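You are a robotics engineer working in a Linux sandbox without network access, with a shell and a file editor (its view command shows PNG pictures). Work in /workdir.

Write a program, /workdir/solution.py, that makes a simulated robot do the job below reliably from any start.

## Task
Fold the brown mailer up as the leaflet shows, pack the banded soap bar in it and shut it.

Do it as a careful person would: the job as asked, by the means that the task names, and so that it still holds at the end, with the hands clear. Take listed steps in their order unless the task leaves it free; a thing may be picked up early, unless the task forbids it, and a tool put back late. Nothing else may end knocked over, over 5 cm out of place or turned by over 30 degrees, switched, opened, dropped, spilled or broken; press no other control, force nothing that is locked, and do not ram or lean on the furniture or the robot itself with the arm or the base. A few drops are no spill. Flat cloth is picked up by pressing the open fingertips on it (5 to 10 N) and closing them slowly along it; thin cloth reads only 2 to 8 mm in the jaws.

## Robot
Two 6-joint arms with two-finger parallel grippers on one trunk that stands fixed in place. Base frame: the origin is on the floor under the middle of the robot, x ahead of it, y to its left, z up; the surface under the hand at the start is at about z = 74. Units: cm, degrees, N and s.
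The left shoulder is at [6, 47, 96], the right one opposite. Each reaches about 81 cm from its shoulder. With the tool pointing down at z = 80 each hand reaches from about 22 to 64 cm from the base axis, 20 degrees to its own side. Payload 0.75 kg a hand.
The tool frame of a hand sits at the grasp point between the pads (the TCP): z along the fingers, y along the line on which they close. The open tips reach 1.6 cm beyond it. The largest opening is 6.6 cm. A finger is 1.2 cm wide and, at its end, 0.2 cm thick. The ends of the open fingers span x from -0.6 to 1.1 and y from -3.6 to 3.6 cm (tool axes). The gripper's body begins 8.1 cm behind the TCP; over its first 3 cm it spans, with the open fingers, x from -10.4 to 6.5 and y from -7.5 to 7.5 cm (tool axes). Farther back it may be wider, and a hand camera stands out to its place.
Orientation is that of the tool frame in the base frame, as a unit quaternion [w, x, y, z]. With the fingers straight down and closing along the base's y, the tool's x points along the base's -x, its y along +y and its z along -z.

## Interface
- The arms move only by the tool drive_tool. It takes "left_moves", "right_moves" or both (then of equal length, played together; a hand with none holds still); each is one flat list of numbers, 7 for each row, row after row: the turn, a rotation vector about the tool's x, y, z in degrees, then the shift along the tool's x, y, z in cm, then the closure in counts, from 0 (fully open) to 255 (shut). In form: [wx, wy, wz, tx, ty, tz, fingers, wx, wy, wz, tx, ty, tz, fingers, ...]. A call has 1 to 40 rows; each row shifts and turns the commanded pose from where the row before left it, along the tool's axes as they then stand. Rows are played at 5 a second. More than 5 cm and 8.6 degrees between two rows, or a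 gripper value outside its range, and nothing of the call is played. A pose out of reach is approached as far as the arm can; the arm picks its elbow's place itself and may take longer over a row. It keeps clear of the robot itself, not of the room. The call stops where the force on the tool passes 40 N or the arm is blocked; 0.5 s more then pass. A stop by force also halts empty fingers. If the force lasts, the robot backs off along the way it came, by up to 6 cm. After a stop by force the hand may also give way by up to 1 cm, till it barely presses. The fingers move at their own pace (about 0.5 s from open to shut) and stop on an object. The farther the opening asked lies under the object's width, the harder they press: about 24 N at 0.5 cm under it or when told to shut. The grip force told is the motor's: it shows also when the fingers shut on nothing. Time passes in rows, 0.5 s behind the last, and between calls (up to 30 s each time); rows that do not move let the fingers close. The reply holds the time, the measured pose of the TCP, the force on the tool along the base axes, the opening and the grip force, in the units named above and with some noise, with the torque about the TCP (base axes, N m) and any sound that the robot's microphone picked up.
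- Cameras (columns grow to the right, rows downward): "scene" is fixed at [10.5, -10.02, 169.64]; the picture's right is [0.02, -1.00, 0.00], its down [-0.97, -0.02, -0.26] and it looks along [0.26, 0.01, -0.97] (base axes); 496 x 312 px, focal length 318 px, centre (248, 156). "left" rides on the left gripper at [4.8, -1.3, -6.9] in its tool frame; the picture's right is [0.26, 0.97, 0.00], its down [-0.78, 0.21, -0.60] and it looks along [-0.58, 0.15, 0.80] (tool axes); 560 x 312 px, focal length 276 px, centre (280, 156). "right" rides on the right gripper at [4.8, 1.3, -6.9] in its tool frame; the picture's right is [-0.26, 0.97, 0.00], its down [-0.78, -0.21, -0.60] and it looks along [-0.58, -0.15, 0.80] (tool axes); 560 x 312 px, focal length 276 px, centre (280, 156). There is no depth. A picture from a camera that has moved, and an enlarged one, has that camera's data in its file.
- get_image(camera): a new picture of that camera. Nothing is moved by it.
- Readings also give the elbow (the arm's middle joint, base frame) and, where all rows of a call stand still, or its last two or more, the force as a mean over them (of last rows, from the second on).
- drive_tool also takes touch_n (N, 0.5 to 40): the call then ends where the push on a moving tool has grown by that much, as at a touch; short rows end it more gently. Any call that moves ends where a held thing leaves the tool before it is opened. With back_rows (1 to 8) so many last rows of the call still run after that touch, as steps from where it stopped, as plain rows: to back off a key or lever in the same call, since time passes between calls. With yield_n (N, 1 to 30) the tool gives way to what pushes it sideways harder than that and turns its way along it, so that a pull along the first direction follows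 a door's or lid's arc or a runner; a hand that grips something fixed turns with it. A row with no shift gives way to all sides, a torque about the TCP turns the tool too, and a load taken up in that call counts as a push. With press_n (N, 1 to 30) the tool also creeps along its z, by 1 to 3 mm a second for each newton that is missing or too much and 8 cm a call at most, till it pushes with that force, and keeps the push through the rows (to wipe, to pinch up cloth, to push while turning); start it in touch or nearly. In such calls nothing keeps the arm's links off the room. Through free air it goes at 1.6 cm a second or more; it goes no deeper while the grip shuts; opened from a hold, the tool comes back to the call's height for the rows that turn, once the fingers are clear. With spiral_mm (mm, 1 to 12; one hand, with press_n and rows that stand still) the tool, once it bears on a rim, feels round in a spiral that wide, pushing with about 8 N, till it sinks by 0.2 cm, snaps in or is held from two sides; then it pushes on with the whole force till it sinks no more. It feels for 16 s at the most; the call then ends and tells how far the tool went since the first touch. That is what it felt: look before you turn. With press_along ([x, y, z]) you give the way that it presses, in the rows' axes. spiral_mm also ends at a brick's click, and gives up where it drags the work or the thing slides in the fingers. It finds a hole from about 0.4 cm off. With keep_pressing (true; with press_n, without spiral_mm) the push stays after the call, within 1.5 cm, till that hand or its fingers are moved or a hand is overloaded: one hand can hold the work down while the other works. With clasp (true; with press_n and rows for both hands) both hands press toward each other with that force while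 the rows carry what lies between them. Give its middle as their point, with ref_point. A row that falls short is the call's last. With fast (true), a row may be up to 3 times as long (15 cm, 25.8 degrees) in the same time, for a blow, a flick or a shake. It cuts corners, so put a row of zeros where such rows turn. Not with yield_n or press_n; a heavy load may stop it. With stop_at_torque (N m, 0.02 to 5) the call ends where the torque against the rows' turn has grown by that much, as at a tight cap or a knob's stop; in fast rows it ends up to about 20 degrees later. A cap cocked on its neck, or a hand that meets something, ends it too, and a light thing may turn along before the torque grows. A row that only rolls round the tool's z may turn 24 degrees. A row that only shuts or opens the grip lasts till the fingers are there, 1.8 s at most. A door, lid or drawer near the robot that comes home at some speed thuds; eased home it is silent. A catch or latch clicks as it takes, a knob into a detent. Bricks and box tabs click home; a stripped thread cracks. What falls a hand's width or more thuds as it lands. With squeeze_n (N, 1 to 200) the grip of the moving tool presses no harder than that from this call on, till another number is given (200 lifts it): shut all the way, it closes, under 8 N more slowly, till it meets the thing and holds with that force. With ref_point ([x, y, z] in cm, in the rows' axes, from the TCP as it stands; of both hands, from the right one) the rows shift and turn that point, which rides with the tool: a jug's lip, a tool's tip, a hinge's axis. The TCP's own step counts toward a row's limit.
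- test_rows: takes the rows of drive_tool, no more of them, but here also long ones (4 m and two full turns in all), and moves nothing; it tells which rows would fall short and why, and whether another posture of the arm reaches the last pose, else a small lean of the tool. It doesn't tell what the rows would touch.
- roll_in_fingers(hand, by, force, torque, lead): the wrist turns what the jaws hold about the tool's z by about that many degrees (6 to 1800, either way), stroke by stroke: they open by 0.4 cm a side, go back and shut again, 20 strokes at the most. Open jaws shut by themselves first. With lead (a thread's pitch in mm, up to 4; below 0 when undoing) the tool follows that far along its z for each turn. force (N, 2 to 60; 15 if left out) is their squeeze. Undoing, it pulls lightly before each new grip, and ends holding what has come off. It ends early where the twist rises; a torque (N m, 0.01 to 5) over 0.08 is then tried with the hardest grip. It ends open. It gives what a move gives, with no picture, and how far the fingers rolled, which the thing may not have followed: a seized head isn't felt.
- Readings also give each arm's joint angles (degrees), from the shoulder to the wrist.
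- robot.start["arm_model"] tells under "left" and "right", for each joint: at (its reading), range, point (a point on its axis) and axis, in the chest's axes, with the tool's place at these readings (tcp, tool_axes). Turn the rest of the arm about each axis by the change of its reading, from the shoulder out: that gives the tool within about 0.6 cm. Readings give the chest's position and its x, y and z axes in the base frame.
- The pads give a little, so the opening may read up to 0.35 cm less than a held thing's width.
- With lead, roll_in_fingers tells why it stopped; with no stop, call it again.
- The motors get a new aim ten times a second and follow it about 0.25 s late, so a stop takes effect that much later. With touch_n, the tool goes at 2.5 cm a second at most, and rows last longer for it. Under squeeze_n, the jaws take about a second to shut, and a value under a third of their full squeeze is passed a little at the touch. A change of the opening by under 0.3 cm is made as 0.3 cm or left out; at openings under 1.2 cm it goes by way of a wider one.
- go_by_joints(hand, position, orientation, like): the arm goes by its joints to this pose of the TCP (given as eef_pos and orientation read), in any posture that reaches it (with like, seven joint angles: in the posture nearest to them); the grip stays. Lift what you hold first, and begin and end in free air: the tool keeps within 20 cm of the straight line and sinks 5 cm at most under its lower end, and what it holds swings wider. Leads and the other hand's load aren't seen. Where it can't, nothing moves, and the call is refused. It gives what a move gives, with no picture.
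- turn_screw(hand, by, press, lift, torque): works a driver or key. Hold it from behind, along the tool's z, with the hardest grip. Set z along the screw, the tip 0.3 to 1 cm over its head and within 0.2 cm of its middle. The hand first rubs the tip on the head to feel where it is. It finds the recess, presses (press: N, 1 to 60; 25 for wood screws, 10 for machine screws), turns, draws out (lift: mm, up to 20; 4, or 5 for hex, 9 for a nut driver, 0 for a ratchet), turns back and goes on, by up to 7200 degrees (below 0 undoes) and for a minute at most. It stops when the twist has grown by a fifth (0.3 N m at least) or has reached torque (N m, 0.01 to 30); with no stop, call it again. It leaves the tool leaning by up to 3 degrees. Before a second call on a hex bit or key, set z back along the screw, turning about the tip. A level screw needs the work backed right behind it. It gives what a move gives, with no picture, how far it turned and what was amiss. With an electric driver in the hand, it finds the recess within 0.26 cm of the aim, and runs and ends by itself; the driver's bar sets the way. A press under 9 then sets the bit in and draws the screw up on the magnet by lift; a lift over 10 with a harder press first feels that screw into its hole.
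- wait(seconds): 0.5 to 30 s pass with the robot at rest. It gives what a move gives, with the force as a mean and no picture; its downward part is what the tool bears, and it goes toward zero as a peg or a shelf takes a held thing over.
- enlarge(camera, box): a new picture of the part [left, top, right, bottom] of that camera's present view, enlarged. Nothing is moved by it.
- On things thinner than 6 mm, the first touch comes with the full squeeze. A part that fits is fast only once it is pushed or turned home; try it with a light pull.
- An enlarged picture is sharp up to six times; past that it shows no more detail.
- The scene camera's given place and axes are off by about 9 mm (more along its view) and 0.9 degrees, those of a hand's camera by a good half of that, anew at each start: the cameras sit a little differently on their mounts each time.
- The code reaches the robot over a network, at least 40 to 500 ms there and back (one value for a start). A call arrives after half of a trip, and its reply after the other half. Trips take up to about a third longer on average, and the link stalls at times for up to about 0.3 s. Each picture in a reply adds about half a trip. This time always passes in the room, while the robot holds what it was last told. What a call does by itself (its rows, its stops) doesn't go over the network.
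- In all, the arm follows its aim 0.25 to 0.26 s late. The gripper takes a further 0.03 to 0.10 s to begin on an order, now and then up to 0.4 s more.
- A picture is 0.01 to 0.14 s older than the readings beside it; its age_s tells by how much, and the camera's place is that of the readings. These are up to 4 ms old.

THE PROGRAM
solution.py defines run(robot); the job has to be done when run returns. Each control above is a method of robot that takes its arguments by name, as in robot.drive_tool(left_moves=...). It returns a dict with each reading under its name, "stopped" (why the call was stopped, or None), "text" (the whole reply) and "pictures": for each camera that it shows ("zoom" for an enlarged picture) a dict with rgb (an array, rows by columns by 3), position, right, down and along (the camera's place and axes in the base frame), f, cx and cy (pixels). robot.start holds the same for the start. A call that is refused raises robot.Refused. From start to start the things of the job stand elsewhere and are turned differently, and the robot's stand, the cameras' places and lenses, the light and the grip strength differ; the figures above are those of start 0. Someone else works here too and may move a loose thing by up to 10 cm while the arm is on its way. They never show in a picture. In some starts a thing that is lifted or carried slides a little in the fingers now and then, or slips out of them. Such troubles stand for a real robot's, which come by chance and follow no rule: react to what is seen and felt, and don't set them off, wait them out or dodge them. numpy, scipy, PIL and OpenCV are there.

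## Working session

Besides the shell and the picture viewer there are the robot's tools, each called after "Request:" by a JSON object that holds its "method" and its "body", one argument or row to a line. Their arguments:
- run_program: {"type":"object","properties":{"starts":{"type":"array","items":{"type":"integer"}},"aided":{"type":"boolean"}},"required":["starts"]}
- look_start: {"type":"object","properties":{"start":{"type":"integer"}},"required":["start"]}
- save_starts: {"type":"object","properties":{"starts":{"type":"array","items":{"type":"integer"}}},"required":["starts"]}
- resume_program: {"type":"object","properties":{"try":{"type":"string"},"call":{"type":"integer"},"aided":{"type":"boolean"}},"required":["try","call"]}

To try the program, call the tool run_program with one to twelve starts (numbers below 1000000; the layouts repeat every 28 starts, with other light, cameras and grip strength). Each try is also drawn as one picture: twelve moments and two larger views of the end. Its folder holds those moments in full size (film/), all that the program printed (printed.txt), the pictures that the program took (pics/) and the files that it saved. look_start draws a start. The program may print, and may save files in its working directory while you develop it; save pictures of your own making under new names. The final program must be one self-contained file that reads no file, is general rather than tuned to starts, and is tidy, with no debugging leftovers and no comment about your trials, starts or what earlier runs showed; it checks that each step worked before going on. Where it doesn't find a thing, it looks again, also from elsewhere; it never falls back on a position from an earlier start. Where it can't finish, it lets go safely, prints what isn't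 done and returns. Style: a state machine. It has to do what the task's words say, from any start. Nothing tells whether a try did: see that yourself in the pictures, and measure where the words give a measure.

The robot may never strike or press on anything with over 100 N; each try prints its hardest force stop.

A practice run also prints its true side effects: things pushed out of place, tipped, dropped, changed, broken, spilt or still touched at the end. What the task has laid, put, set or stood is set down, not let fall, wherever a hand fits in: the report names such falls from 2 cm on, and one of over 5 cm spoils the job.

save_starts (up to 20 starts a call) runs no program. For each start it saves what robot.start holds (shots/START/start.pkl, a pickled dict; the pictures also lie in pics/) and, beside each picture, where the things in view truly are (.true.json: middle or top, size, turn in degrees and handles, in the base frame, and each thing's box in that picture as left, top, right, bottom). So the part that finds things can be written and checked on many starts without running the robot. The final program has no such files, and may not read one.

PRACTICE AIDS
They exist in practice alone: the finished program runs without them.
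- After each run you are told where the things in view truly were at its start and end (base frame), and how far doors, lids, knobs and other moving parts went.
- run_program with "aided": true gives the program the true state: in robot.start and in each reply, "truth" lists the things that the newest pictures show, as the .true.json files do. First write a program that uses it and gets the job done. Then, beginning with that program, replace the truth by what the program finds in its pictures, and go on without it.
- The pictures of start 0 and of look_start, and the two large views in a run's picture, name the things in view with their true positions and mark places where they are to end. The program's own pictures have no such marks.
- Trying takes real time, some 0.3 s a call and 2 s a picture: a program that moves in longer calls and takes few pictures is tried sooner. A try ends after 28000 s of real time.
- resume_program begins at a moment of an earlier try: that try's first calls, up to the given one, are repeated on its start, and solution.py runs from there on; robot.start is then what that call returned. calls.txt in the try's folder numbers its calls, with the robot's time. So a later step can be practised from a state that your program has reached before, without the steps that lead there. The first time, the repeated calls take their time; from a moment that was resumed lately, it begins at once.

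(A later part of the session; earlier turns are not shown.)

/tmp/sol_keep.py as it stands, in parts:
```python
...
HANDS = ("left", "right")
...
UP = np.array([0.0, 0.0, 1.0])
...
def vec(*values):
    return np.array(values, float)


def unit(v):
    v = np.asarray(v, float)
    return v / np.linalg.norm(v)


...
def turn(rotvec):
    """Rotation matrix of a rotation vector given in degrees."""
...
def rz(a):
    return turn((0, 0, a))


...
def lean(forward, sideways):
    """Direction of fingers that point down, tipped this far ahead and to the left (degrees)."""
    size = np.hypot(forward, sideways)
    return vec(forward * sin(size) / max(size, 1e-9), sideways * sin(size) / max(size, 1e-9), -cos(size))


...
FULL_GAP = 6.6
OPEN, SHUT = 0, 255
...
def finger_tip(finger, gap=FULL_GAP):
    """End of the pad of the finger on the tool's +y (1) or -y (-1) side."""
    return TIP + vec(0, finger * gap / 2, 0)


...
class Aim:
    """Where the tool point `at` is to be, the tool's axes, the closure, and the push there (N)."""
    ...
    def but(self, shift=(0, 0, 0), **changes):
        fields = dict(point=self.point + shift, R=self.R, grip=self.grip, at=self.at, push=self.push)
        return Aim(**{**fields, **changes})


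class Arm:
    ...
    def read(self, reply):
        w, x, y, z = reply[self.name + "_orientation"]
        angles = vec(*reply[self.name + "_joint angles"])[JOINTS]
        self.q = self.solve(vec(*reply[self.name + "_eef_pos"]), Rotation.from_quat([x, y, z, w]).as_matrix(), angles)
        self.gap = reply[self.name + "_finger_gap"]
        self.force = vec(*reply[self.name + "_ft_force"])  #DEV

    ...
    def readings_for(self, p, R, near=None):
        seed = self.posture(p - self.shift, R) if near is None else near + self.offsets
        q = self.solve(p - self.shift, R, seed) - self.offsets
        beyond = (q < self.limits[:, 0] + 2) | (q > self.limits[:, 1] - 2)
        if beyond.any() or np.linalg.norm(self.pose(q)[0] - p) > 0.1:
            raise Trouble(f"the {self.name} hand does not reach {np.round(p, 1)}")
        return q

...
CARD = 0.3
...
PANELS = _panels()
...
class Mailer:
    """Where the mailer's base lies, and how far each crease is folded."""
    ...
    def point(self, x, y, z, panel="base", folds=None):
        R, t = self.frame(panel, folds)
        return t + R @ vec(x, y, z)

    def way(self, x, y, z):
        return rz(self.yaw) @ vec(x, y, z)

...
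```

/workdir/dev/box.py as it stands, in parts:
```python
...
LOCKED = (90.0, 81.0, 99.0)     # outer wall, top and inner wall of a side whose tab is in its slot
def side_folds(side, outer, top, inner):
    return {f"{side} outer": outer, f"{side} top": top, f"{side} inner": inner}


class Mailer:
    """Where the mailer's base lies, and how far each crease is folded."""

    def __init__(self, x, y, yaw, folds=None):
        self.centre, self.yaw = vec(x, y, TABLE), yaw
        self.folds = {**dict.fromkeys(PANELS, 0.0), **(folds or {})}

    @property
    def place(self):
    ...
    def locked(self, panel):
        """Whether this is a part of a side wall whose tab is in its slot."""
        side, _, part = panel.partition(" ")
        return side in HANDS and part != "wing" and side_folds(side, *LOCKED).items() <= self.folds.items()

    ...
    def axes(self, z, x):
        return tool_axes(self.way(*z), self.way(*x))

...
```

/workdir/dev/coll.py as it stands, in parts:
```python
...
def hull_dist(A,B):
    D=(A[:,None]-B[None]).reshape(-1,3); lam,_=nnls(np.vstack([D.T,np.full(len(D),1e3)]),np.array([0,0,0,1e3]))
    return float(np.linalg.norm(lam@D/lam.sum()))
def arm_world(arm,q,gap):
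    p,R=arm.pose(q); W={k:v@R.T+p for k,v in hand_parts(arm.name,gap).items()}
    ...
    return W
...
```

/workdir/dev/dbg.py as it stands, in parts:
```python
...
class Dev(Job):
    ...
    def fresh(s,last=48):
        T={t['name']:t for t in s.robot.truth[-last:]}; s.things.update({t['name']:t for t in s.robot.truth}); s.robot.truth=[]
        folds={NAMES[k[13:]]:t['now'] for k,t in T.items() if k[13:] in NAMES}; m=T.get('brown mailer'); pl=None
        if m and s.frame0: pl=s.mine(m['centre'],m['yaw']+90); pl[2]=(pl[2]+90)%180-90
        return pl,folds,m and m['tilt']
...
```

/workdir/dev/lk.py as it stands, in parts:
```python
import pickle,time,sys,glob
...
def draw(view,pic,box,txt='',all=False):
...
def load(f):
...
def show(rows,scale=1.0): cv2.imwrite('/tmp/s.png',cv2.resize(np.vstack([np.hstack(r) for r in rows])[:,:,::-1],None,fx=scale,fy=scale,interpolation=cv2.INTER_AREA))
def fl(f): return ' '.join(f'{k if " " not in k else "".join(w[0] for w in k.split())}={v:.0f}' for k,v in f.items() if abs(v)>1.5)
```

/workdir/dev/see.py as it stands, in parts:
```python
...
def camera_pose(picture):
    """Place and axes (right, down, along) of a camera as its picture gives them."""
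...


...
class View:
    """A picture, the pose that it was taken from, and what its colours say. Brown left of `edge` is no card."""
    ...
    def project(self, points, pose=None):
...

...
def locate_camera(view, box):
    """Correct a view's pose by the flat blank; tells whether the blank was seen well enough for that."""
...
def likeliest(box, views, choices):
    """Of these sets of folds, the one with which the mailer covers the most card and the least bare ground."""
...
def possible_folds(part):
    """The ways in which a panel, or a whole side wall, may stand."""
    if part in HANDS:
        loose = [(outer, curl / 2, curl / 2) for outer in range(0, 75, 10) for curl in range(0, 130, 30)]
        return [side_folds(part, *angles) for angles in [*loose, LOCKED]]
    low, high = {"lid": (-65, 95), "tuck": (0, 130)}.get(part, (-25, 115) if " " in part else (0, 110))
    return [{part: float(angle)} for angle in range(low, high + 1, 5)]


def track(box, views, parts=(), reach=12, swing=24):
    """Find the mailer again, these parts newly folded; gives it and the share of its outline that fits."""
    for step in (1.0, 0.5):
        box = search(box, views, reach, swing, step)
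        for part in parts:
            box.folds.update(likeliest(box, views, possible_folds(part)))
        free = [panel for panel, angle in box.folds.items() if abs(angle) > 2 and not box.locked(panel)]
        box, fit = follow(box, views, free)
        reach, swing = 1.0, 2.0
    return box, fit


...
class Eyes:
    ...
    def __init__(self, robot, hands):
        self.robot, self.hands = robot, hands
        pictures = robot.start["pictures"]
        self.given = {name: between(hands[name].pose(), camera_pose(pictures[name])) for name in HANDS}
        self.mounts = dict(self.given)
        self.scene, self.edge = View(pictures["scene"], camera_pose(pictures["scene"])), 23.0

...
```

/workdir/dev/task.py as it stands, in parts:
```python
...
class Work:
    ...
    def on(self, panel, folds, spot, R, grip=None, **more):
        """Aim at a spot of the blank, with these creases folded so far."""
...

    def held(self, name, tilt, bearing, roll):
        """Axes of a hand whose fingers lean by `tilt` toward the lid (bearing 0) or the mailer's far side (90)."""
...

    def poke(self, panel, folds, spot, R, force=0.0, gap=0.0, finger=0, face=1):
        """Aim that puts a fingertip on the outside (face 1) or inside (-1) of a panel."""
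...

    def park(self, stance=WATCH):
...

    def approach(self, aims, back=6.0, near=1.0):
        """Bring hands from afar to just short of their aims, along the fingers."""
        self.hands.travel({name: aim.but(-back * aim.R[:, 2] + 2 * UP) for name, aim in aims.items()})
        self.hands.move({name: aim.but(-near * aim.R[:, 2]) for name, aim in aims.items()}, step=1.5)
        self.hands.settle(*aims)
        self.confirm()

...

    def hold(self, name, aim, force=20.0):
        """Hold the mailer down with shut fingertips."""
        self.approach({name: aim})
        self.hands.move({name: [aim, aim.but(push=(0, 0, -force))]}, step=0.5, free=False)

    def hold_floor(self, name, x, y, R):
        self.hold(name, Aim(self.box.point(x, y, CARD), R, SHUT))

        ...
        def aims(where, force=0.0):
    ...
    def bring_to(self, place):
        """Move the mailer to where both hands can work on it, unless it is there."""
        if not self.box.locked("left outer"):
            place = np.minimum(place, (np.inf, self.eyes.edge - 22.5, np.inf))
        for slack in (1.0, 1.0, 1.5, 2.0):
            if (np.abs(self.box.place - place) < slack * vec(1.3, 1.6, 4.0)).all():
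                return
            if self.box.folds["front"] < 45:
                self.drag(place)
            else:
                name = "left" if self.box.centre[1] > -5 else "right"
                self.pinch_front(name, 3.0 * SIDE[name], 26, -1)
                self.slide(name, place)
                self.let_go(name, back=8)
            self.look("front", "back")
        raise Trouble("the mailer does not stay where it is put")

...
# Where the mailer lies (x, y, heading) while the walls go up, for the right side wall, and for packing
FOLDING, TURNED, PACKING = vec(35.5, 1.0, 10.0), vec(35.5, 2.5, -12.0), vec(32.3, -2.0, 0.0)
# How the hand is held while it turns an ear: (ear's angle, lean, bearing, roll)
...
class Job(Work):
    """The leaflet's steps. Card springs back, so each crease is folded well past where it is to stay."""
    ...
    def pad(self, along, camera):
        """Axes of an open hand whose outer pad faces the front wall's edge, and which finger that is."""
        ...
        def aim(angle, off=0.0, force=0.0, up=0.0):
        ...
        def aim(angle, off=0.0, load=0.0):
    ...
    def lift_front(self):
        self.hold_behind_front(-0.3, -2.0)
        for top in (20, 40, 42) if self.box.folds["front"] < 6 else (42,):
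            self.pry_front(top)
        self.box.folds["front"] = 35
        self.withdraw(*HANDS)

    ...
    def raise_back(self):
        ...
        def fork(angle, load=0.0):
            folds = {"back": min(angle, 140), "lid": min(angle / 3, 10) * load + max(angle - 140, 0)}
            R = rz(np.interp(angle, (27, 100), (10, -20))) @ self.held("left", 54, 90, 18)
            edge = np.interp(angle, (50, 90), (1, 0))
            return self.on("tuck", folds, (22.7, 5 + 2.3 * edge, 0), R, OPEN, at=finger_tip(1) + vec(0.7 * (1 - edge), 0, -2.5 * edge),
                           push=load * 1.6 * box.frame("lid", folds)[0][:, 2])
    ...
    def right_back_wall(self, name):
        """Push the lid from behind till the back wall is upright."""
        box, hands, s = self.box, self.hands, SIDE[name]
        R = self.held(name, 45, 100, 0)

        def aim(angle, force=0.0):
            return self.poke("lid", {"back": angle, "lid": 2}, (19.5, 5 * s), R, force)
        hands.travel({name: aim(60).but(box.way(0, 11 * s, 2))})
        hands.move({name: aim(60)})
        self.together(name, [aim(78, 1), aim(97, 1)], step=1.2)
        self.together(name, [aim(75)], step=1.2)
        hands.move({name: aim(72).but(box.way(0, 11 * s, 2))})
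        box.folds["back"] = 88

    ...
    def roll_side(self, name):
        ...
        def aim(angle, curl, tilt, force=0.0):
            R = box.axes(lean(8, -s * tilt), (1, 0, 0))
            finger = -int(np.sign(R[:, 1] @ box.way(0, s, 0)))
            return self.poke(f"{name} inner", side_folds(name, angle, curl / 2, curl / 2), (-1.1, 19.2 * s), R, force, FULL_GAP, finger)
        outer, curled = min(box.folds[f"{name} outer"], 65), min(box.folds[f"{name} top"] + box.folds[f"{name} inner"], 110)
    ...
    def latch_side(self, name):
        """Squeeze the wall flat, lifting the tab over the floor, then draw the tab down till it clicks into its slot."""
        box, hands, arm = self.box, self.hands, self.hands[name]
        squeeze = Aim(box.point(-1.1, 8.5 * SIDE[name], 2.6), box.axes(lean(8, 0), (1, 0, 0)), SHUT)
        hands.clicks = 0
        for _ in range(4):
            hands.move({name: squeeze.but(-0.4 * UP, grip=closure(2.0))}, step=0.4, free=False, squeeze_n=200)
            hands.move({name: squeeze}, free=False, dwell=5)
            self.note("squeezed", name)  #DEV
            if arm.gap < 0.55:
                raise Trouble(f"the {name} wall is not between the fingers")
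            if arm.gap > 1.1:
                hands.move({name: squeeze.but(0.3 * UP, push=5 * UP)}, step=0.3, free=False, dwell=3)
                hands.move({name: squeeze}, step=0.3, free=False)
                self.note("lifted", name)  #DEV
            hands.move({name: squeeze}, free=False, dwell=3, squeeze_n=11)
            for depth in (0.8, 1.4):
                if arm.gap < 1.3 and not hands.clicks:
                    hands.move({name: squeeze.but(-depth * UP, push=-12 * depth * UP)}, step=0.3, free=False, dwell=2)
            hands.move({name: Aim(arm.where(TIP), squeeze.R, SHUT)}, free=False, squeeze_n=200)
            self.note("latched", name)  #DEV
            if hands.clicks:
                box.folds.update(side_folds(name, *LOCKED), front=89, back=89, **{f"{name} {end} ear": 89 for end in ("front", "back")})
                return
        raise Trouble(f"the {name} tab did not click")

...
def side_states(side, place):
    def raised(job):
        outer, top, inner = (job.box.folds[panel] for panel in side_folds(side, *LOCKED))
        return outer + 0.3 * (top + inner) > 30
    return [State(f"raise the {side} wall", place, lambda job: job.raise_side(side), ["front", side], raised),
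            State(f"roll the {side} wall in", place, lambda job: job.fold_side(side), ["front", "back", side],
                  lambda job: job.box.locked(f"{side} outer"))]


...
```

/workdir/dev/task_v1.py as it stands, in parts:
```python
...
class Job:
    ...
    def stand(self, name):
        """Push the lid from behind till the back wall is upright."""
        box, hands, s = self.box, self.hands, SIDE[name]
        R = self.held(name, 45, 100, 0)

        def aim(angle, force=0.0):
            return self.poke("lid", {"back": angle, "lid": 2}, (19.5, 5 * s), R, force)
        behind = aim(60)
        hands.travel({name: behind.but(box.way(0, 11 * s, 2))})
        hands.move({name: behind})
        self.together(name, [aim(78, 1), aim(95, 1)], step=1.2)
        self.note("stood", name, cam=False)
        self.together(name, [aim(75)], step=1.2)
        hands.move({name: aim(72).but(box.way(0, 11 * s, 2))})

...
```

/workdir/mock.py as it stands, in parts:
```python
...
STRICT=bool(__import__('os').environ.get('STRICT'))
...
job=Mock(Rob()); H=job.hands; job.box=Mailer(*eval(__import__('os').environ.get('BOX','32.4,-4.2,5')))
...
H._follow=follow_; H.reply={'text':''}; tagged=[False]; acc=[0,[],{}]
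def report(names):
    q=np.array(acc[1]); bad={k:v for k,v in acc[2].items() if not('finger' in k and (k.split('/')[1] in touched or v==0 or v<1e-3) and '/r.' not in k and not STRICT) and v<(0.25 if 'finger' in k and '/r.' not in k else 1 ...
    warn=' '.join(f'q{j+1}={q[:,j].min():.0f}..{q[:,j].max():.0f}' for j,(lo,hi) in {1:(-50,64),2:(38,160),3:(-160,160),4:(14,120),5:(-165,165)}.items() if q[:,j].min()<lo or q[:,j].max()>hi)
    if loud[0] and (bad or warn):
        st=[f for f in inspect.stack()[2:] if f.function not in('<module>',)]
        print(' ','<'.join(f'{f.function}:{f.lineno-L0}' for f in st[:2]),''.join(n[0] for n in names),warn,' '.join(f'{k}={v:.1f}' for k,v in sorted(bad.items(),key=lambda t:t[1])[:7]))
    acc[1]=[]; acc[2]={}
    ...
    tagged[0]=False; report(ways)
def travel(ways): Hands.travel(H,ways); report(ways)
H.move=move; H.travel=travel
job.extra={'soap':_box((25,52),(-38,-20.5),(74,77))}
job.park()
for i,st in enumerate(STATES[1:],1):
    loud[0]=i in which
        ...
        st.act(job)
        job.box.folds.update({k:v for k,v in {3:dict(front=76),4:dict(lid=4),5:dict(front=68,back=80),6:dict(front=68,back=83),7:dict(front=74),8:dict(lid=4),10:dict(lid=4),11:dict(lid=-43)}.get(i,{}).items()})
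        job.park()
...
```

```bash
cd /workdir; sed -i 's/self.eyes.edge - 22.5/self.eyes.edge - 21.5/; s/(20, 40, 42) if self.box.folds\["front"\] < 6 else (42,)/(20, 40, 46) if self.box.folds["front"] < 6 else (46,)/; s/self.hold_behind_front(-0.3, -2.0)/self.hold_behind_front(0.7, -1.5)/' dev/task.py
python3 - <<'E'
s=open('/workdir/mock.py').read()
s=s.replace("job.box.folds.update({k:v for k,v in {3:","job.box.folds.update({k:v for k,v in {**{3:").replace("11:dict(lid=-43)}.get(i,{})","11:dict(lid=-43)},**eval(__import__('os').environ.get('FOLDS','{}'))}.get(i,{})")
s=s.replace("job.park()\nfor i,st","job.park(); ROOM['wood'][:,1]+=min(off[1]+0.5,0); ROOM['leaflet'][:,0]-=2; job.eyes.edge=40\nfor i,st")
open('/workdir/mock.py','w').write(s)
E
for o in "0 0 0" "1.3 -5.4 4" "1.3 -5.4 -4"; do echo "--- $o"; FOLDS='{4:dict(back=93,lid=8,front=60),5:dict(back=85,lid=8,front=65)}' ./mock.py "range(1,9)" $o | cut -c1-190; done
```

```text
--- 0 0 0
1 lift the front wall
2 fold the front wall up
  together:85<sweep_front:298 rl  l.cam/r.finger-1=1.0
3 raise the back wall
  raise_back:339 l  l.dummy/leaflet=0.0 l.finger+1/tuck=0.0
  together:85<raise_back:343 lr  l.dummy/leaflet=0.2
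  hold:76<hold_floor:79 r  r.rail/soap=0.7
  together:85<raise_back:350 lr  r.rail/soap=0.7
  together:85<raise_back:351 lr  r.rail/soap=0.7 r.rail/right wing=0.8
  together:85<raise_back:354 lr  r.rail/soap=0.7 r.rail/right wing=0.8
  withdraw:66<raise_back:356 lr  r.rail/soap=0.9
4 crease the back wall
  hold:76<hold_floor:79 r  r.rail/soap=0.7
  together:85<crease_back:370 lr  l.finger-1/lid=0.0 r.rail/soap=0.7 r.rail/right wing=0.8
  together:85<crease_back:372 lr  l.finger+1/lid=0.2 l.finger-1/lid=0.2 r.rail/soap=0.7
  together:85<crease_back:376 lr  l.finger-1/back=0.0 r.rail/soap=0.7 r.rail/right wing=0.8
  withdraw:66<crease_back:379 r  r.rail/soap=0.9
5 fold the left ears in
  approach:56<hold:75 r  r.rail/tuck=0.0
  approach:57<hold:75 r  r.rail/tuck=0.0 r.rail/right wing=0.0 r.rail/lid=0.0
  hold:76<hold_floor:79 r  r.rail/right wing=0.0 r.rail/lid=0.0
  together:85<fold_ear:392 lr  l.rail/left wing=0.0 l.motor/left wing=0.0 r.rail/right wing=0.0 r.rail/lid=0.0 l.rail/lid=0.5
  together:85<fold_ear:395 lr  r.rail/right wing=0.0 l.rail/left wing=0.0 r.rail/lid=0.0 l.motor/left wing=0.1 l.rail/lid=1.0
  withdraw:66<fold_ear:397 l  l.rail/left wing=0.9
  together:85<fold_ear:392 lr  l.cam/left wing=0.0 r.rail/right wing=0.0 r.rail/lid=0.0 l.cam/lid=1.0
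  together:85<fold_ear:395 lr  l.cam/left wing=0.0 r.rail/right wing=0.0 r.rail/lid=0.0 l.cam/lid=1.1
  withdraw:66<fold_ears:409 r  r.rail/right wing=0.0 r.rail/tuck=0.0 r.rail/lid=0.0
6 fold the right ears in
  approach:56<hold:75 l  l.cam/tuck=0.6 l.cam/lid=0.9
  approach:57<hold:75 l  l.cam/lid=0.6 l.cam/tuck=0.6 l.cam/left wing=0.6
  hold:76<hold_floor:79 l  l.cam/lid=0.6 l.cam/left wing=0.7
  together:85<fold_ear:392 rl  r.dummy/right wing=0.0 r.dummy/tuck=0.0 r.finger-1/right wing=0.1 r.motor/right wing=0.2 r.dummy/lid=0.3 r.rail/right wing=0.3 l.cam/lid=0.6
  together:85<fold_ear:395 rl  r.dummy/right wing=0.0 r.dummy/tuck=0.1 l.cam/lid=0.6 l.cam/left wing=0.7 r.dummy/lid=0.8 r.motor/right wing=0.9 r.rail/right wing=1.0
  together:85<fold_ear:392 rl  l.cam/lid=0.6 l.cam/left wing=0.7 r.rail/right wing=0.7 r.rail/lid=0.9
  together:85<fold_ear:395 rl  l.cam/lid=0.6 l.cam/left wing=0.7 r.rail/right wing=0.7 r.rail/lid=0.9
  withdraw:66<fold_ears:409 l  l.cam/tuck=0.6 l.cam/lid=0.6 l.cam/left wing=0.6
7 raise the left wall
8 roll the left wall in
  right_back_wall:419<fold_side:506 l  l.finger+1/left wing=0.2
  together:85<right_back_wall:420 lr  r.rail/lid=0.8 r.rail/right wing=0.9 r.rail/tuck=1.1
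  right_back_wall:422<fold_side:506 l  l.finger-1/tuck=0.1 l.finger-1/left wing=0.1
  together:85<roll_side:474 lr  l.cam/left wing=1.1 l.cam/lid=1.1
  latch_side:482<fold_side:508 l  l.finger-1/left front ear=0.2
  latch_side:483<fold_side:508 l  l.finger-1/left top=0.1 l.finger+1/left top=0.1
  latch_side:491<fold_side:508 l  l.finger+1/left outer=0.2 l.finger+1/left front ear=0.2
  latch_side:495<fold_side:508 l  l.finger+1/left outer=0.2 l.finger+1/left front ear=0.2
  slide:147<fold_side:511 l  l.cam/left wing=0.0 l.finger-1/left back ear=0.1 l.motor/left wing=0.2 l.cam/lid=0.5 l.rail/left wing=0.7
  let_go:70<fold_side:512 l  l.finger+1/left outer=0.2
rows 1374
--- 1.3 -5.4 4
1 lift the front wall
2 fold the front wall up
  together:85<sweep_front:298 rl  l.cam/r.finger-1=1.0
3 raise the back wall
  raise_back:335 l  l.dummy/leaflet=0.9
  raise_back:339 l  l.dummy/leaflet=0.0 l.finger+1/tuck=0.0
  together:85<raise_back:343 lr  l.dummy/leaflet=0.0
  approach:57<hold:75 r  r.finger+1/soap=0.2
  hold:76<hold_floor:79 r  r.finger+1/soap=0.2 r.rail/soap=0.7
  together:85<raise_back:350 lr  r.finger+1/soap=0.2 r.rail/soap=0.7
  together:85<raise_back:351 lr  r.finger+1/soap=0.2 r.rail/soap=0.7 r.rail/right wing=0.8
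  together:85<raise_back:354 lr  r.finger+1/soap=0.2 r.rail/soap=0.7 r.rail/right wing=0.8
  withdraw:66<raise_back:356 lr  r.finger+1/soap=0.2 r.rail/soap=0.9
4 crease the back wall
  approach:57<hold:75 r  r.finger+1/soap=0.2
  hold:76<hold_floor:79 r  r.finger+1/soap=0.2 r.rail/soap=0.7
  together:85<crease_back:370 lr  l.finger-1/lid=0.0 r.finger+1/soap=0.2 r.rail/soap=0.7 r.rail/right wing=0.8
  together:85<crease_back:372 lr  r.finger+1/soap=0.2 l.finger+1/lid=0.2 l.finger-1/lid=0.2 r.rail/soap=0.7
  together:85<crease_back:376 lr  l.finger-1/back=0.0 r.finger+1/soap=0.2 r.rail/soap=0.7 r.rail/right wing=0.8
  withdraw:66<crease_back:379 r  r.finger+1/soap=0.2 r.rail/soap=0.9
5 fold the left ears in
  approach:56<hold:75 r  r.rail/tuck=0.0
  approach:57<hold:75 r  r.rail/right wing=0.0 r.rail/lid=0.0 r.rail/tuck=0.0
  hold:76<hold_floor:79 r  r.rail/lid=0.0 r.rail/right wing=0.0
  together:85<fold_ear:392 lr  r.rail/lid=0.0 l.motor/left wing=0.0 l.rail/left wing=0.0 r.rail/right wing=0.0 l.rail/lid=0.5
  together:85<fold_ear:395 lr  r.rail/lid=0.0 l.rail/left wing=0.0 r.rail/right wing=0.0 l.motor/left wing=0.1 l.rail/lid=1.0
  withdraw:66<fold_ear:397 l  l.rail/left wing=0.9
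  together:85<fold_ear:392 lr  r.rail/lid=0.0 l.cam/left wing=0.0 r.rail/right wing=0.0 l.cam/lid=1.0
  together:85<fold_ear:395 lr  r.rail/lid=0.0 l.cam/left wing=0.0 r.rail/right wing=0.0 l.cam/lid=1.1
  withdraw:66<fold_ears:409 r  r.rail/tuck=0.0 r.rail/lid=0.0 r.rail/right wing=0.0
6 fold the right ears in
  approach:56<hold:75 l  l.cam/tuck=0.6 l.cam/lid=0.9
  approach:57<hold:75 l  l.cam/lid=0.6 l.cam/tuck=0.6 l.cam/left wing=0.6
  hold:76<hold_floor:79 l  l.cam/lid=0.6 l.cam/left wing=0.7
  approach:57<fold_ear:391 r  r.cam/soap=1.1
  together:85<fold_ear:392 rl  r.dummy/tuck=0.0 r.dummy/right wing=0.0 r.finger-1/right wing=0.1 r.motor/right wing=0.2 r.dummy/lid=0.3 r.rail/right wing=0.3 r.cam/soap=0.5
  together:85<fold_ear:395 rl  r.dummy/right wing=0.0 r.dummy/tuck=0.1 r.cam/soap=0.5 l.cam/lid=0.6 l.cam/left wing=0.7 r.dummy/lid=0.8 r.motor/right wing=0.9
  withdraw:66<fold_ear:397 r  r.cam/soap=1.2
  together:85<fold_ear:392 rl  l.cam/lid=0.6 l.cam/left wing=0.7 r.rail/right wing=0.7 r.rail/lid=0.9
  together:85<fold_ear:395 rl  l.cam/lid=0.6 l.cam/left wing=0.7 r.rail/right wing=0.7 r.rail/lid=0.9
  withdraw:66<fold_ears:409 l  l.cam/tuck=0.6 l.cam/lid=0.6 l.cam/left wing=0.6
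7 raise the left wall
8 roll the left wall in
  right_back_wall:419<fold_side:506 l  l.finger+1/left wing=0.2
  together:85<right_back_wall:420 lr  r.rail/lid=0.8 r.rail/right wing=0.9 r.rail/tuck=1.1
  right_back_wall:422<fold_side:506 l  l.finger-1/tuck=0.1 l.finger-1/left wing=0.1
  together:85<roll_side:474 lr  l.cam/left wing=1.1 l.cam/lid=1.1
  latch_side:482<fold_side:508 l  l.finger-1/left front ear=0.2
  latch_side:483<fold_side:508 l  l.finger-1/left top=0.1 l.finger+1/left top=0.1
  latch_side:491<fold_side:508 l  l.finger+1/left outer=0.2 l.finger+1/left front ear=0.2
  latch_side:495<fold_side:508 l  l.finger+1/left outer=0.2 l.finger+1/left front ear=0.2
  slide:147<fold_side:511 l  l.cam/left wing=0.0
  let_go:70<fold_side:512 l  l.finger+1/left outer=0.2
rows 1371
--- 1.3 -5.4 -4
1 lift the front wall
2 fold the front wall up
  approach:57<hold:75 l q2=57..64 
  hold:76<hold_floor:79 l q2=65..66 
  together:85<sweep_front:298 rl q2=27..66 l.cam/r.finger-1=1.0
  together:85<sweep_front:301 rl q2=22..66 
  withdraw:66<fold_front:317 lr q2=12..65 
3 raise the back wall
  raise_back:334 l  l.dummy/leaflet=0.0
  raise_back:335 l  l.dummy/leaflet=0.0 l.finger+1/leaflet=0.1
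  raise_back:339 l  l.dummy/leaflet=0.0 l.finger+1/tuck=0.0 l.rail/leaflet=0.8
  together:85<raise_back:343 lr  l.dummy/leaflet=0.0
  together:85<raise_back:344 lr  l.dummy/leaflet=0.1
  approach:57<hold:75 r  r.finger+1/soap=0.2
  hold:76<hold_floor:79 r  r.finger+1/soap=0.2 r.rail/soap=0.7
  together:85<raise_back:350 lr  r.finger+1/soap=0.2 r.rail/soap=0.7
  together:85<raise_back:351 lr  r.finger+1/soap=0.2 r.rail/soap=0.7 r.rail/right wing=0.8
  together:85<raise_back:354 lr  r.finger+1/soap=0.2 r.rail/soap=0.7 r.rail/right wing=0.8
  withdraw:66<raise_back:356 lr  r.finger+1/soap=0.2 r.rail/soap=0.9
4 crease the back wall
  approach:57<hold:75 r  r.finger+1/soap=0.2
  hold:76<hold_floor:79 r  r.finger+1/soap=0.2 r.rail/soap=0.7
  together:85<crease_back:370 lr  l.finger-1/lid=0.0 r.finger+1/soap=0.2 r.rail/soap=0.7 r.rail/right wing=0.8
  together:85<crease_back:372 lr  l.finger+1/lid=0.2 l.finger-1/lid=0.2 r.finger+1/soap=0.2 r.rail/soap=0.7
  together:85<crease_back:376 lr  l.finger-1/back=0.0 r.finger+1/soap=0.2 r.rail/soap=0.7 r.rail/right wing=0.8
  withdraw:66<crease_back:379 r  r.finger+1/soap=0.2 r.rail/soap=0.9
5 fold the left ears in
  approach:56<hold:75 r  r.rail/tuck=0.0
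  approach:57<hold:75 r  r.rail/right wing=0.0 r.rail/tuck=0.0 r.rail/lid=0.0
  hold:76<hold_floor:79 r  r.rail/lid=0.0 r.rail/right wing=0.0
  together:85<fold_ear:392 lr  l.motor/left wing=0.0 l.rail/left wing=0.0 r.rail/lid=0.0 r.rail/right wing=0.0 l.rail/lid=0.5
  together:85<fold_ear:395 lr  r.rail/lid=0.0 r.rail/right wing=0.0 l.rail/left wing=0.0 l.motor/left wing=0.1 l.rail/lid=1.0
  withdraw:66<fold_ear:397 l  l.rail/left wing=0.9
  together:85<fold_ear:392 lr  l.cam/left wing=0.0 r.rail/lid=0.0 r.rail/right wing=0.0 l.cam/lid=1.0
  together:85<fold_ear:395 lr  l.cam/left wing=0.0 r.rail/lid=0.0 r.rail/right wing=0.0 l.cam/lid=1.1
  withdraw:66<fold_ears:409 r  r.rail/right wing=0.0 r.rail/lid=0.0 r.rail/tuck=0.0
6 fold the right ears in
  approach:56<hold:75 l  l.cam/tuck=0.6 l.cam/lid=0.9
  approach:57<hold:75 l  l.cam/lid=0.6 l.cam/tuck=0.6 l.cam/left wing=0.6
  hold:76<hold_floor:79 l  l.cam/lid=0.6 l.cam/left wing=0.7
  approach:57<fold_ear:391 r  r.cam/soap=1.1
  together:85<fold_ear:392 rl  r.dummy/tuck=0.0 r.dummy/right wing=0.0 r.finger-1/right wing=0.1 r.motor/right wing=0.2 r.dummy/lid=0.3 r.rail/right wing=0.3 r.cam/soap=0.5
  together:85<fold_ear:395 rl  r.dummy/right wing=0.0 r.dummy/tuck=0.1 r.cam/soap=0.5 l.cam/lid=0.6 l.cam/left wing=0.7 r.dummy/lid=0.8 r.motor/right wing=0.9
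  withdraw:66<fold_ear:397 r  r.cam/soap=1.2
  together:85<fold_ear:392 rl  l.cam/lid=0.6 l.cam/left wing=0.7 r.rail/right wing=0.7 r.rail/lid=0.9
  together:85<fold_ear:395 rl  l.cam/lid=0.6 l.cam/left wing=0.7 r.rail/right wing=0.7 r.rail/lid=0.9
  withdraw:66<fold_ears:409 l  l.cam/tuck=0.6 l.cam/lid=0.6 l.cam/left wing=0.6
7 raise the left wall
8 roll the left wall in
  right_back_wall:419<fold_side:506 l  l.finger+1/left wing=0.2
  together:85<right_back_wall:420 lr  r.rail/lid=0.8 r.rail/right wing=0.9 r.rail/tuck=1.1
  right_back_wall:422<fold_side:506 l  l.finger-1/tuck=0.1 l.finger-1/left wing=0.1
  together:85<roll_side:474 lr  l.cam/left wing=1.1 l.cam/lid=1.1
  latch_side:482<fold_side:508 l  l.finger-1/left front ear=0.2
  latch_side:483<fold_side:508 l  l.finger-1/left top=0.1 l.finger+1/left top=0.1
  latch_side:491<fold_side:508 l  l.finger+1/left outer=0.2 l.finger+1/left front ear=0.2
  latch_side:495<fold_side:508 l  l.finger+1/left outer=0.2 l.finger+1/left front ear=0.2
  slide:147<fold_side:511 l  l.cam/left wing=0.0
  let_go:70<fold_side:512 l  l.finger+1/left outer=0.2
rows 1368
```

```bash
cd /workdir; cat > /tmp/top2.py <<'E'
exec(open('/workdir/dev/lk.py').read())
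import json
ims=[]
for n in range(14):
    st=pickle.load(open(f'/workdir/shots/{n}/start.pkl','rb')); pic=st['pictures']['scene']; v=View(pic,camera_pose(pic))
    T=json.load(open(glob.glob(f'/workdir/shots/{n}/pics/*scene.true.json')[0])); T=T if isinstance(T,list) else T.get('things',T)
    m=[t for t in T if t['name']=='brown mailer']
    ok=None
    if m:
        box=Mailer(*m[0]['centre'][:2],(m[0]['yaw']+180)%180-90); ok=locate_camera(v,box)
    sc=5; xs=np.arange(78,50,-1/sc); ys=np.arange(30,-32,-1/sc)
    P=np.dstack([*np.meshgrid(xs,ys,indexing='ij'),np.full((len(xs),len(ys)),74.)]); px=v.project(P).astype(np.float32)
    im=cv2.remap(pic['rgb'],px[...,0]-.5,px[...,1]-.5,cv2.INTER_CUBIC)
    for x in(60,65): cv2.line(im,(0,int((78-x)*sc)),(999,int((78-x)*sc)),(255,0,0),1)
    for y in(20,10,0): cv2.line(im,(int((30-y)*sc),0),(int((30-y)*sc),999),(0,0,255),1)
    cv2.putText(im,f'{n} {ok}',(5,20),0,.6,(255,255,0),2); ims.append(im)
ims+= [ims[0]*0]*2
show([ims[i:i+4] for i in range(0,16,4)],1.1)
E
python3 /tmp/top2.py
```

```text
(no output)
```

View /tmp/s.png

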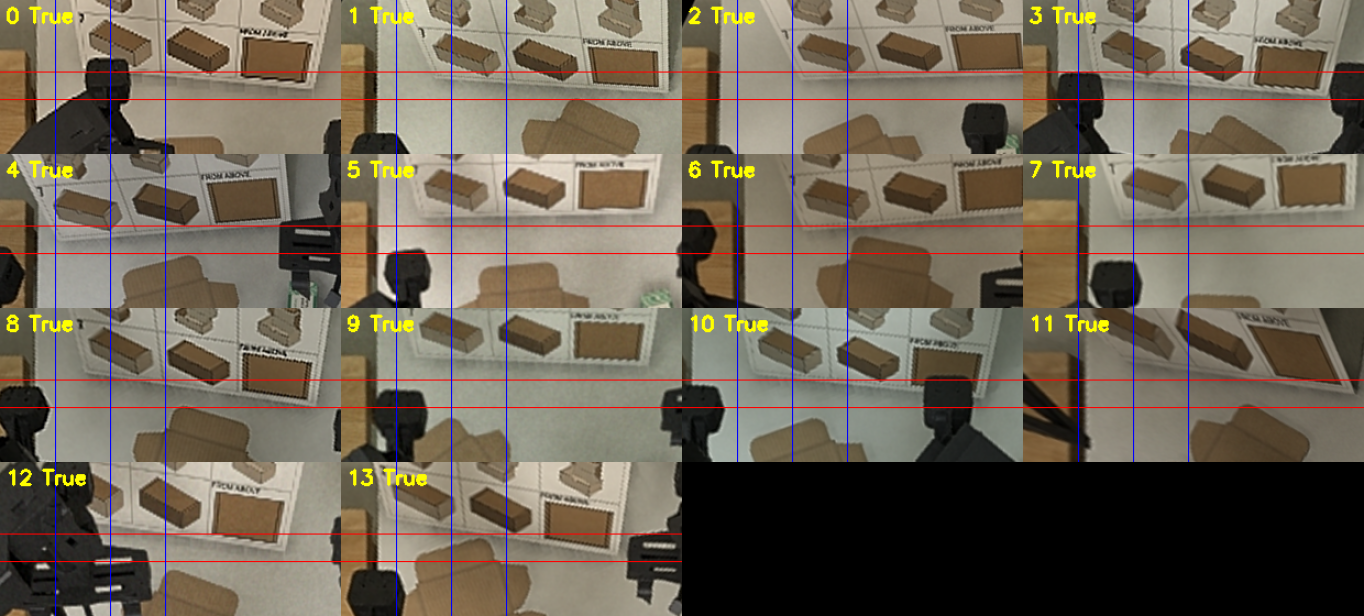

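```bash
cd /workdir; cat > /tmp/f.py <<'E'
import pickle
exec(''.join(open(f'/workdir/dev/{f}.py').read() for f in('core','box','see','task','coll')))
np.set_printoptions(precision=1,suppress=True,linewidth=200)
class Rob: start=pickle.load(open('/workdir/shots/5/start.pkl','rb'))
j=Job(Rob()); A=j.hands['left']
L={'4':((62.5,19.5),(67,-22)),'3':((63.5,16),(60.5,-27)),'w':((62,21),(62,-22))}
def leaf(a,b): return np.array([(x+dx,y,z) for x,y in(a,b) for dx,z in((0,74),(10,99),(20,74))],float)
for place in((35,1,10),(36,1,10),(36,-0.6,6),(34,1,10)):
  j.box=box=Mailer(*place)
  for hd,roll,X in((10,18,22.7),(20,18,22.9),(20,5,22.9),(26,10,23.1),(20,35,22.9)):
    out=[]
    for ang,dy in((8.2,4.5),(8.2,0),(20,0)):
        R=rz(hd)@j.held('left',54,90,roll)
        a=j.on('tuck',{'back':ang},(X,7.3,0),R,OPEN,at=finger_tip(1)+vec(0,0,-2.5)).but(box.way(0,dy,0)); q=A.readings_for(a.tcp,a.R); W=arm_world(A,q,6.6)
        out.append([min(hull_dist(W[k],leaf(*l)) for k in W) for l in L.values()])
        if dy==0 and ang<10:
            q0=q; P=np.array([box.point(x,y,z,'left wing') for x,y in PANELS['left wing'][3] for z in (0,CARD)]); f,s=box.point(4.6,-20.4,0),box.point(24.5,-7,0); P=(P-f)@turn(unit(s-f)*10).T+f
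            wing=min(hull_dist(W[k],P) for k in W); d=W['dummy']; low=W['finger+1'][:,2].min()-74
    print(place,hd,roll,'leaflet',np.min(out,0),'wing %.1f low %.2f q5 %.0f'%(wing,low,q0[4]),'housing x',d[:,0].max().round(1),'y',d[:,1].min().round(1),'z',d[:,2].min().round(1))
E
python3 /tmp/f.py
```

```text
(35, 1, 10) 10 18 leaflet [1.8 3.8 1.3] wing 1.1 low 0.73 q5 34 housing x 64.7 y 14.8 z 82.7
(35, 1, 10) 20 18 leaflet [3.  5.2 2.4] wing 0.8 low 0.76 q5 25 housing x 63.7 y 15.1 z 82.7
(35, 1, 10) 20 5 leaflet [2.6 4.9 1.9] wing 0.4 low 0.86 q5 25 housing x 64.5 y 16.2 z 81.9
(35, 1, 10) 26 10 leaflet [3.6 5.2 2.9] wing 0.3 low 0.85 q5 20 housing x 63.7 y 16.0 z 82.3
(35, 1, 10) 20 35 leaflet [4.5 5.5 3.9] wing 1.0 low 0.65 q5 25 housing x 63.0 y 13.8 z 83.5
(36, 1, 10) 10 18 leaflet [0.9 3.  0.4] wing 1.1 low 0.73 q5 35 housing x 65.7 y 14.8 z 82.7
(36, 1, 10) 20 18 leaflet [2.1 4.3 1.5] wing 0.8 low 0.76 q5 25 housing x 64.7 y 15.1 z 82.7
(36, 1, 10) 20 5 leaflet [1.7 4.3 1. ] wing 0.4 low 0.86 q5 26 housing x 65.5 y 16.2 z 81.9
(36, 1, 10) 26 10 leaflet [2.7 4.3 2. ] wing 0.3 low 0.85 q5 20 housing x 64.7 y 16.0 z 82.3
(36, 1, 10) 20 35 leaflet [3.5 4.6 2.9] wing 1.0 low 0.65 q5 25 housing x 64.0 y 13.8 z 83.5
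(36, -0.6, 6) 10 18 leaflet [0.2 0.6 0. ] wing 1.1 low 0.73 q5 38 housing x 66.9 y 11.6 z 82.7
(36, -0.6, 6) 20 18 leaflet [1.  1.8 0.3] wing 0.8 low 0.76 q5 27 housing x 65.9 y 11.9 z 82.7
(36, -0.6, 6) 20 5 leaflet [0.1 1.4 0. ] wing 0.4 low 0.86 q5 28 housing x 66.8 y 12.9 z 81.9
(36, -0.6, 6) 26 10 leaflet [1.  2.4 0.5] wing 0.3 low 0.85 q5 22 housing x 66.0 y 12.8 z 82.3
(36, -0.6, 6) 20 35 leaflet [2.8 3.2 1.9] wing 1.0 low 0.65 q5 27 housing x 65.1 y 10.8 z 83.5
(34, 1, 10) 10 18 leaflet [2.8 4.6 2.3] wing 1.1 low 0.73 q5 34 housing x 63.7 y 14.8 z 82.7
(34, 1, 10) 20 18 leaflet [3.9 6.1 3.3] wing 0.8 low 0.76 q5 25 housing x 62.7 y 15.1 z 82.7
(34, 1, 10) 20 5 leaflet [3.5 5.6 2.8] wing 0.4 low 0.86 q5 25 housing x 63.5 y 16.2 z 81.9
(34, 1, 10) 26 10 leaflet [4.5 6.2 3.8] wing 0.3 low 0.85 q5 20 housing x 62.7 y 16.0 z 82.3
(34, 1, 10) 20 35 leaflet [5.4 6.5 4.8] wing 1.0 low 0.65 q5 24 housing x 62.0 y 13.8 z 83.5
```

```bash
cd /workdir; python3 - <<'E'
def sub(f,a,b):
    s=open(f).read(); assert a in s,(f,a); open(f,'w').write(s.replace(a,b,1))
T='dev/task.py'
sub(T,'''R = rz(np.interp(angle, (27, 100), (10, -20))) @ self.held("left", 54, 90, 18)''','''R = rz(np.interp(angle, (12, 27, 100), (19, 10, -20))) @ self.held("left", 54, 90, np.interp(angle, (12, 27), (28, 18)))''')
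sub(T,"(22.7, 5 + 2.3 * edge, 0)","(22.8, 5 + 2.3 * edge, 0)")
sub(T,"vec(35.5, 1.0, 10.0), vec(35.5, 2.5, -12.0)","vec(35.2, 1.0, 10.0), vec(35.5, 2.5, -12.0)")
sub(T,'''    def approach(self, aims, back=6.0, near=1.0):
        """Bring hands from afar to just short of their aims, along the fingers."""
        self.hands.travel({name: aim.but(-back * aim.R[:, 2] + 2 * UP) for name, aim in aims.items()})''','''    def approach(self, aims, back=6.0, near=1.0, side=0.0):
        """Bring hands from afar to just short of their aims, along the fingers."""
        self.hands.travel({name: aim.but(side - back * aim.R[:, 2] + 2 * UP) for name, aim in aims.items()})''')
sub(T,'''    def hold(self, name, aim, force=20.0):
        """Hold the mailer down with shut fingertips."""
        self.approach({name: aim})''','''    def hold(self, name, aim, force=20.0, side=0.0):
        """Hold the mailer down with shut fingertips."""
        self.approach({name: aim}, side=side)''')
sub(T,'''        self.hold(name, Aim(self.box.point(x, y, CARD), R, SHUT))''','''        """With the lid up, the hand comes from the front, so that it nudges the lid back and does not land on its edge."""
        self.hold(name, Aim(self.box.point(x, y, CARD), R, SHUT), side=self.box.way(-3.2 * (self.box.folds["back"] > 80), 0, 0))''')
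s=open('mock.py').read()
s=s.replace("def report(names):","def report(names,STRICT=STRICT):").replace("v<(0.25 if 'finger' in k and '/r.' not in k else 1.2)}","v<(0.25 if 'finger' in k and '/r.' not in k and STRICT!=2 else 1.2) and not any(w in k for w in SKIP)}")
s=s.replace("Hands.travel(H,ways); report(ways)","Hands.travel(H,ways); report(ways,2)").replace("class Rob:","SKIP=__import__('os').environ.get('SKIP','soap').split(','); ONLY=__import__('os').environ.get('ONLY')\nclass Rob:",1)
s=s.replace("    if loud[0] and (bad or warn):","    if loud[0] and (bad or warn) and (not ONLY or STRICT==2):").replace("ROOM['leaflet'][:,0]-=2; ","")
open('mock.py','w').write(s)
E
for o in "0 0 0" "1.3 -5.4 -4"; do echo "--- $o"; ONLY=1 FOLDS='{4:dict(back=93,lid=8,front=60),5:dict(back=85,lid=8,front=65)}' ./mock.py "range(1,19)" $o | cut -c1-170 | grep -v "^[0-9]"; done
```

```text
--- 0 0 0
  approach:56<fold_ear:392 l  l.finger-1/left wing=1.0
rows 2508
--- 1.3 -5.4 -4
  approach:56<fold_ear:392 r  r.finger-1/right wing=0.9
  approach:56<crimp:633 r  r.finger-1/right wing=0.5
  lower_lid:683 r  r.finger+1/right wing=1.2
rows 2493
```

```bash
cd /workdir; python3 - <<'E'
def sub(f,a,b):
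    s=open(f).read(); assert a in s,(f,a); open(f,'w').write(s.replace(a,b,1))
T='dev/task.py'; S='dev/see.py'; B='dev/box.py'
sub(T,'''            R = box.axes(lean(8, -s * tilt), (1, 0, 0))
            finger = -int(np.sign(R[:, 1] @ box.way(0, s, 0)))
            return self.poke(f"{name} inner", side_folds(name, angle, curl / 2, curl / 2), (-1.1, 19.2 * s), R, force, FULL_GAP, finger)''',
'''            aloft = np.interp(curl, (80, 125), (1, 0))      # up there the camera has to pass in front of the lid
            R = box.axes(lean(8 + 8 * aloft, -s * tilt), (1, 0, 0))
            finger, spot = -int(np.sign(R[:, 1] @ box.way(0, s, 0))), (-1.1 - 0.8 * aloft, 19.2 * s)
            return self.poke(f"{name} inner", side_folds(name, angle, curl / 2, curl / 2), spot, R, force, FULL_GAP, finger)''')
sub(T,"[aim(78, 1), aim(97, 1)]","[aim(78, 1), aim(95, 1)]")
sub(T,'''box.folds.update(side_folds(name, *LOCKED), front=89, back=89, **{f"{name} {end} ear": 89 for end in ("front", "back")})''','''box.folds.update(locked_folds(name))''')
sub(T,'["front", side], raised)','[side, "front"], raised)'); sub(T,'["front", "back", side],','[side, "front", "back"],')
sub(B,'''class Mailer:''','''def locked_folds(side):
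    return {**side_folds(side, *LOCKED), **dict.fromkeys(("front", "back", f"{side} front ear", f"{side} back ear"), 89.0)}


class Mailer:''')
sub(B,'''        """Whether this is a part of a side wall whose tab is in its slot."""
        side, _, part = panel.partition(" ")
        return side in HANDS and part != "wing" and side_folds(side, *LOCKED).items() <= self.folds.items()''','''        """Whether a side wall whose tab is in its slot holds this panel fast."""
        return any(panel in locked_folds(side) and side_folds(side, *LOCKED).items() <= self.folds.items() for side in HANDS)''')
sub(S,'''        return [side_folds(part, *angles) for angles in [*loose, LOCKED]]''','''        return [*(side_folds(part, *angles) for angles in loose), locked_folds(part)]''')
sub(S,'''            box.folds.update(likeliest(box, views, possible_folds(part)))''','''            if not box.locked(part):
                box.folds.update(likeliest(box, views, possible_folds(part)))''')
E
cat > /tmp/f.py <<'E'
exec(open('/workdir/dev/lk.py').read())
d=load('/workdir/runs/081_start13/look_050.pkl'); print(d['true'][0],fl(d['true'][1])); print(fl(d['seen'][1]))
box=Mailer(*d['seen'][0],d['seen'][1]); t=Mailer(*d['seen'][0],{**d['seen'][1],**d['true'][1]})
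def crop(im,v):
    c=v.project(box.point(0,0,3)).astype(int); im=np.pad(im,((200,200),(200,200),(0,0))); return cv2.resize(im[c[1]+130:c[1]+270,c[0]+110:c[0]+290],None,fx=2.5,fy=2.5)
show([[crop(draw(v,p[0],b),v) for v,p in zip(d['V'],d['views'])] for b in (box,t)])
E
python3 /tmp/f.py
```

```text
[32.83 -1.83 -2.52] rt=81 lt=95 rfe=89 ro=90 rw=94 ri=98 rbe=90 lfe=89 lo=90 lw=93 li=85 lbe=90 lid=91
front=88 back=91 lid=83 tuck=91 lfe=89 lbe=89 lw=95 lo=90 lt=81 li=99 rfe=89 rbe=89 rw=93 ro=90 rt=81 ri=99
```

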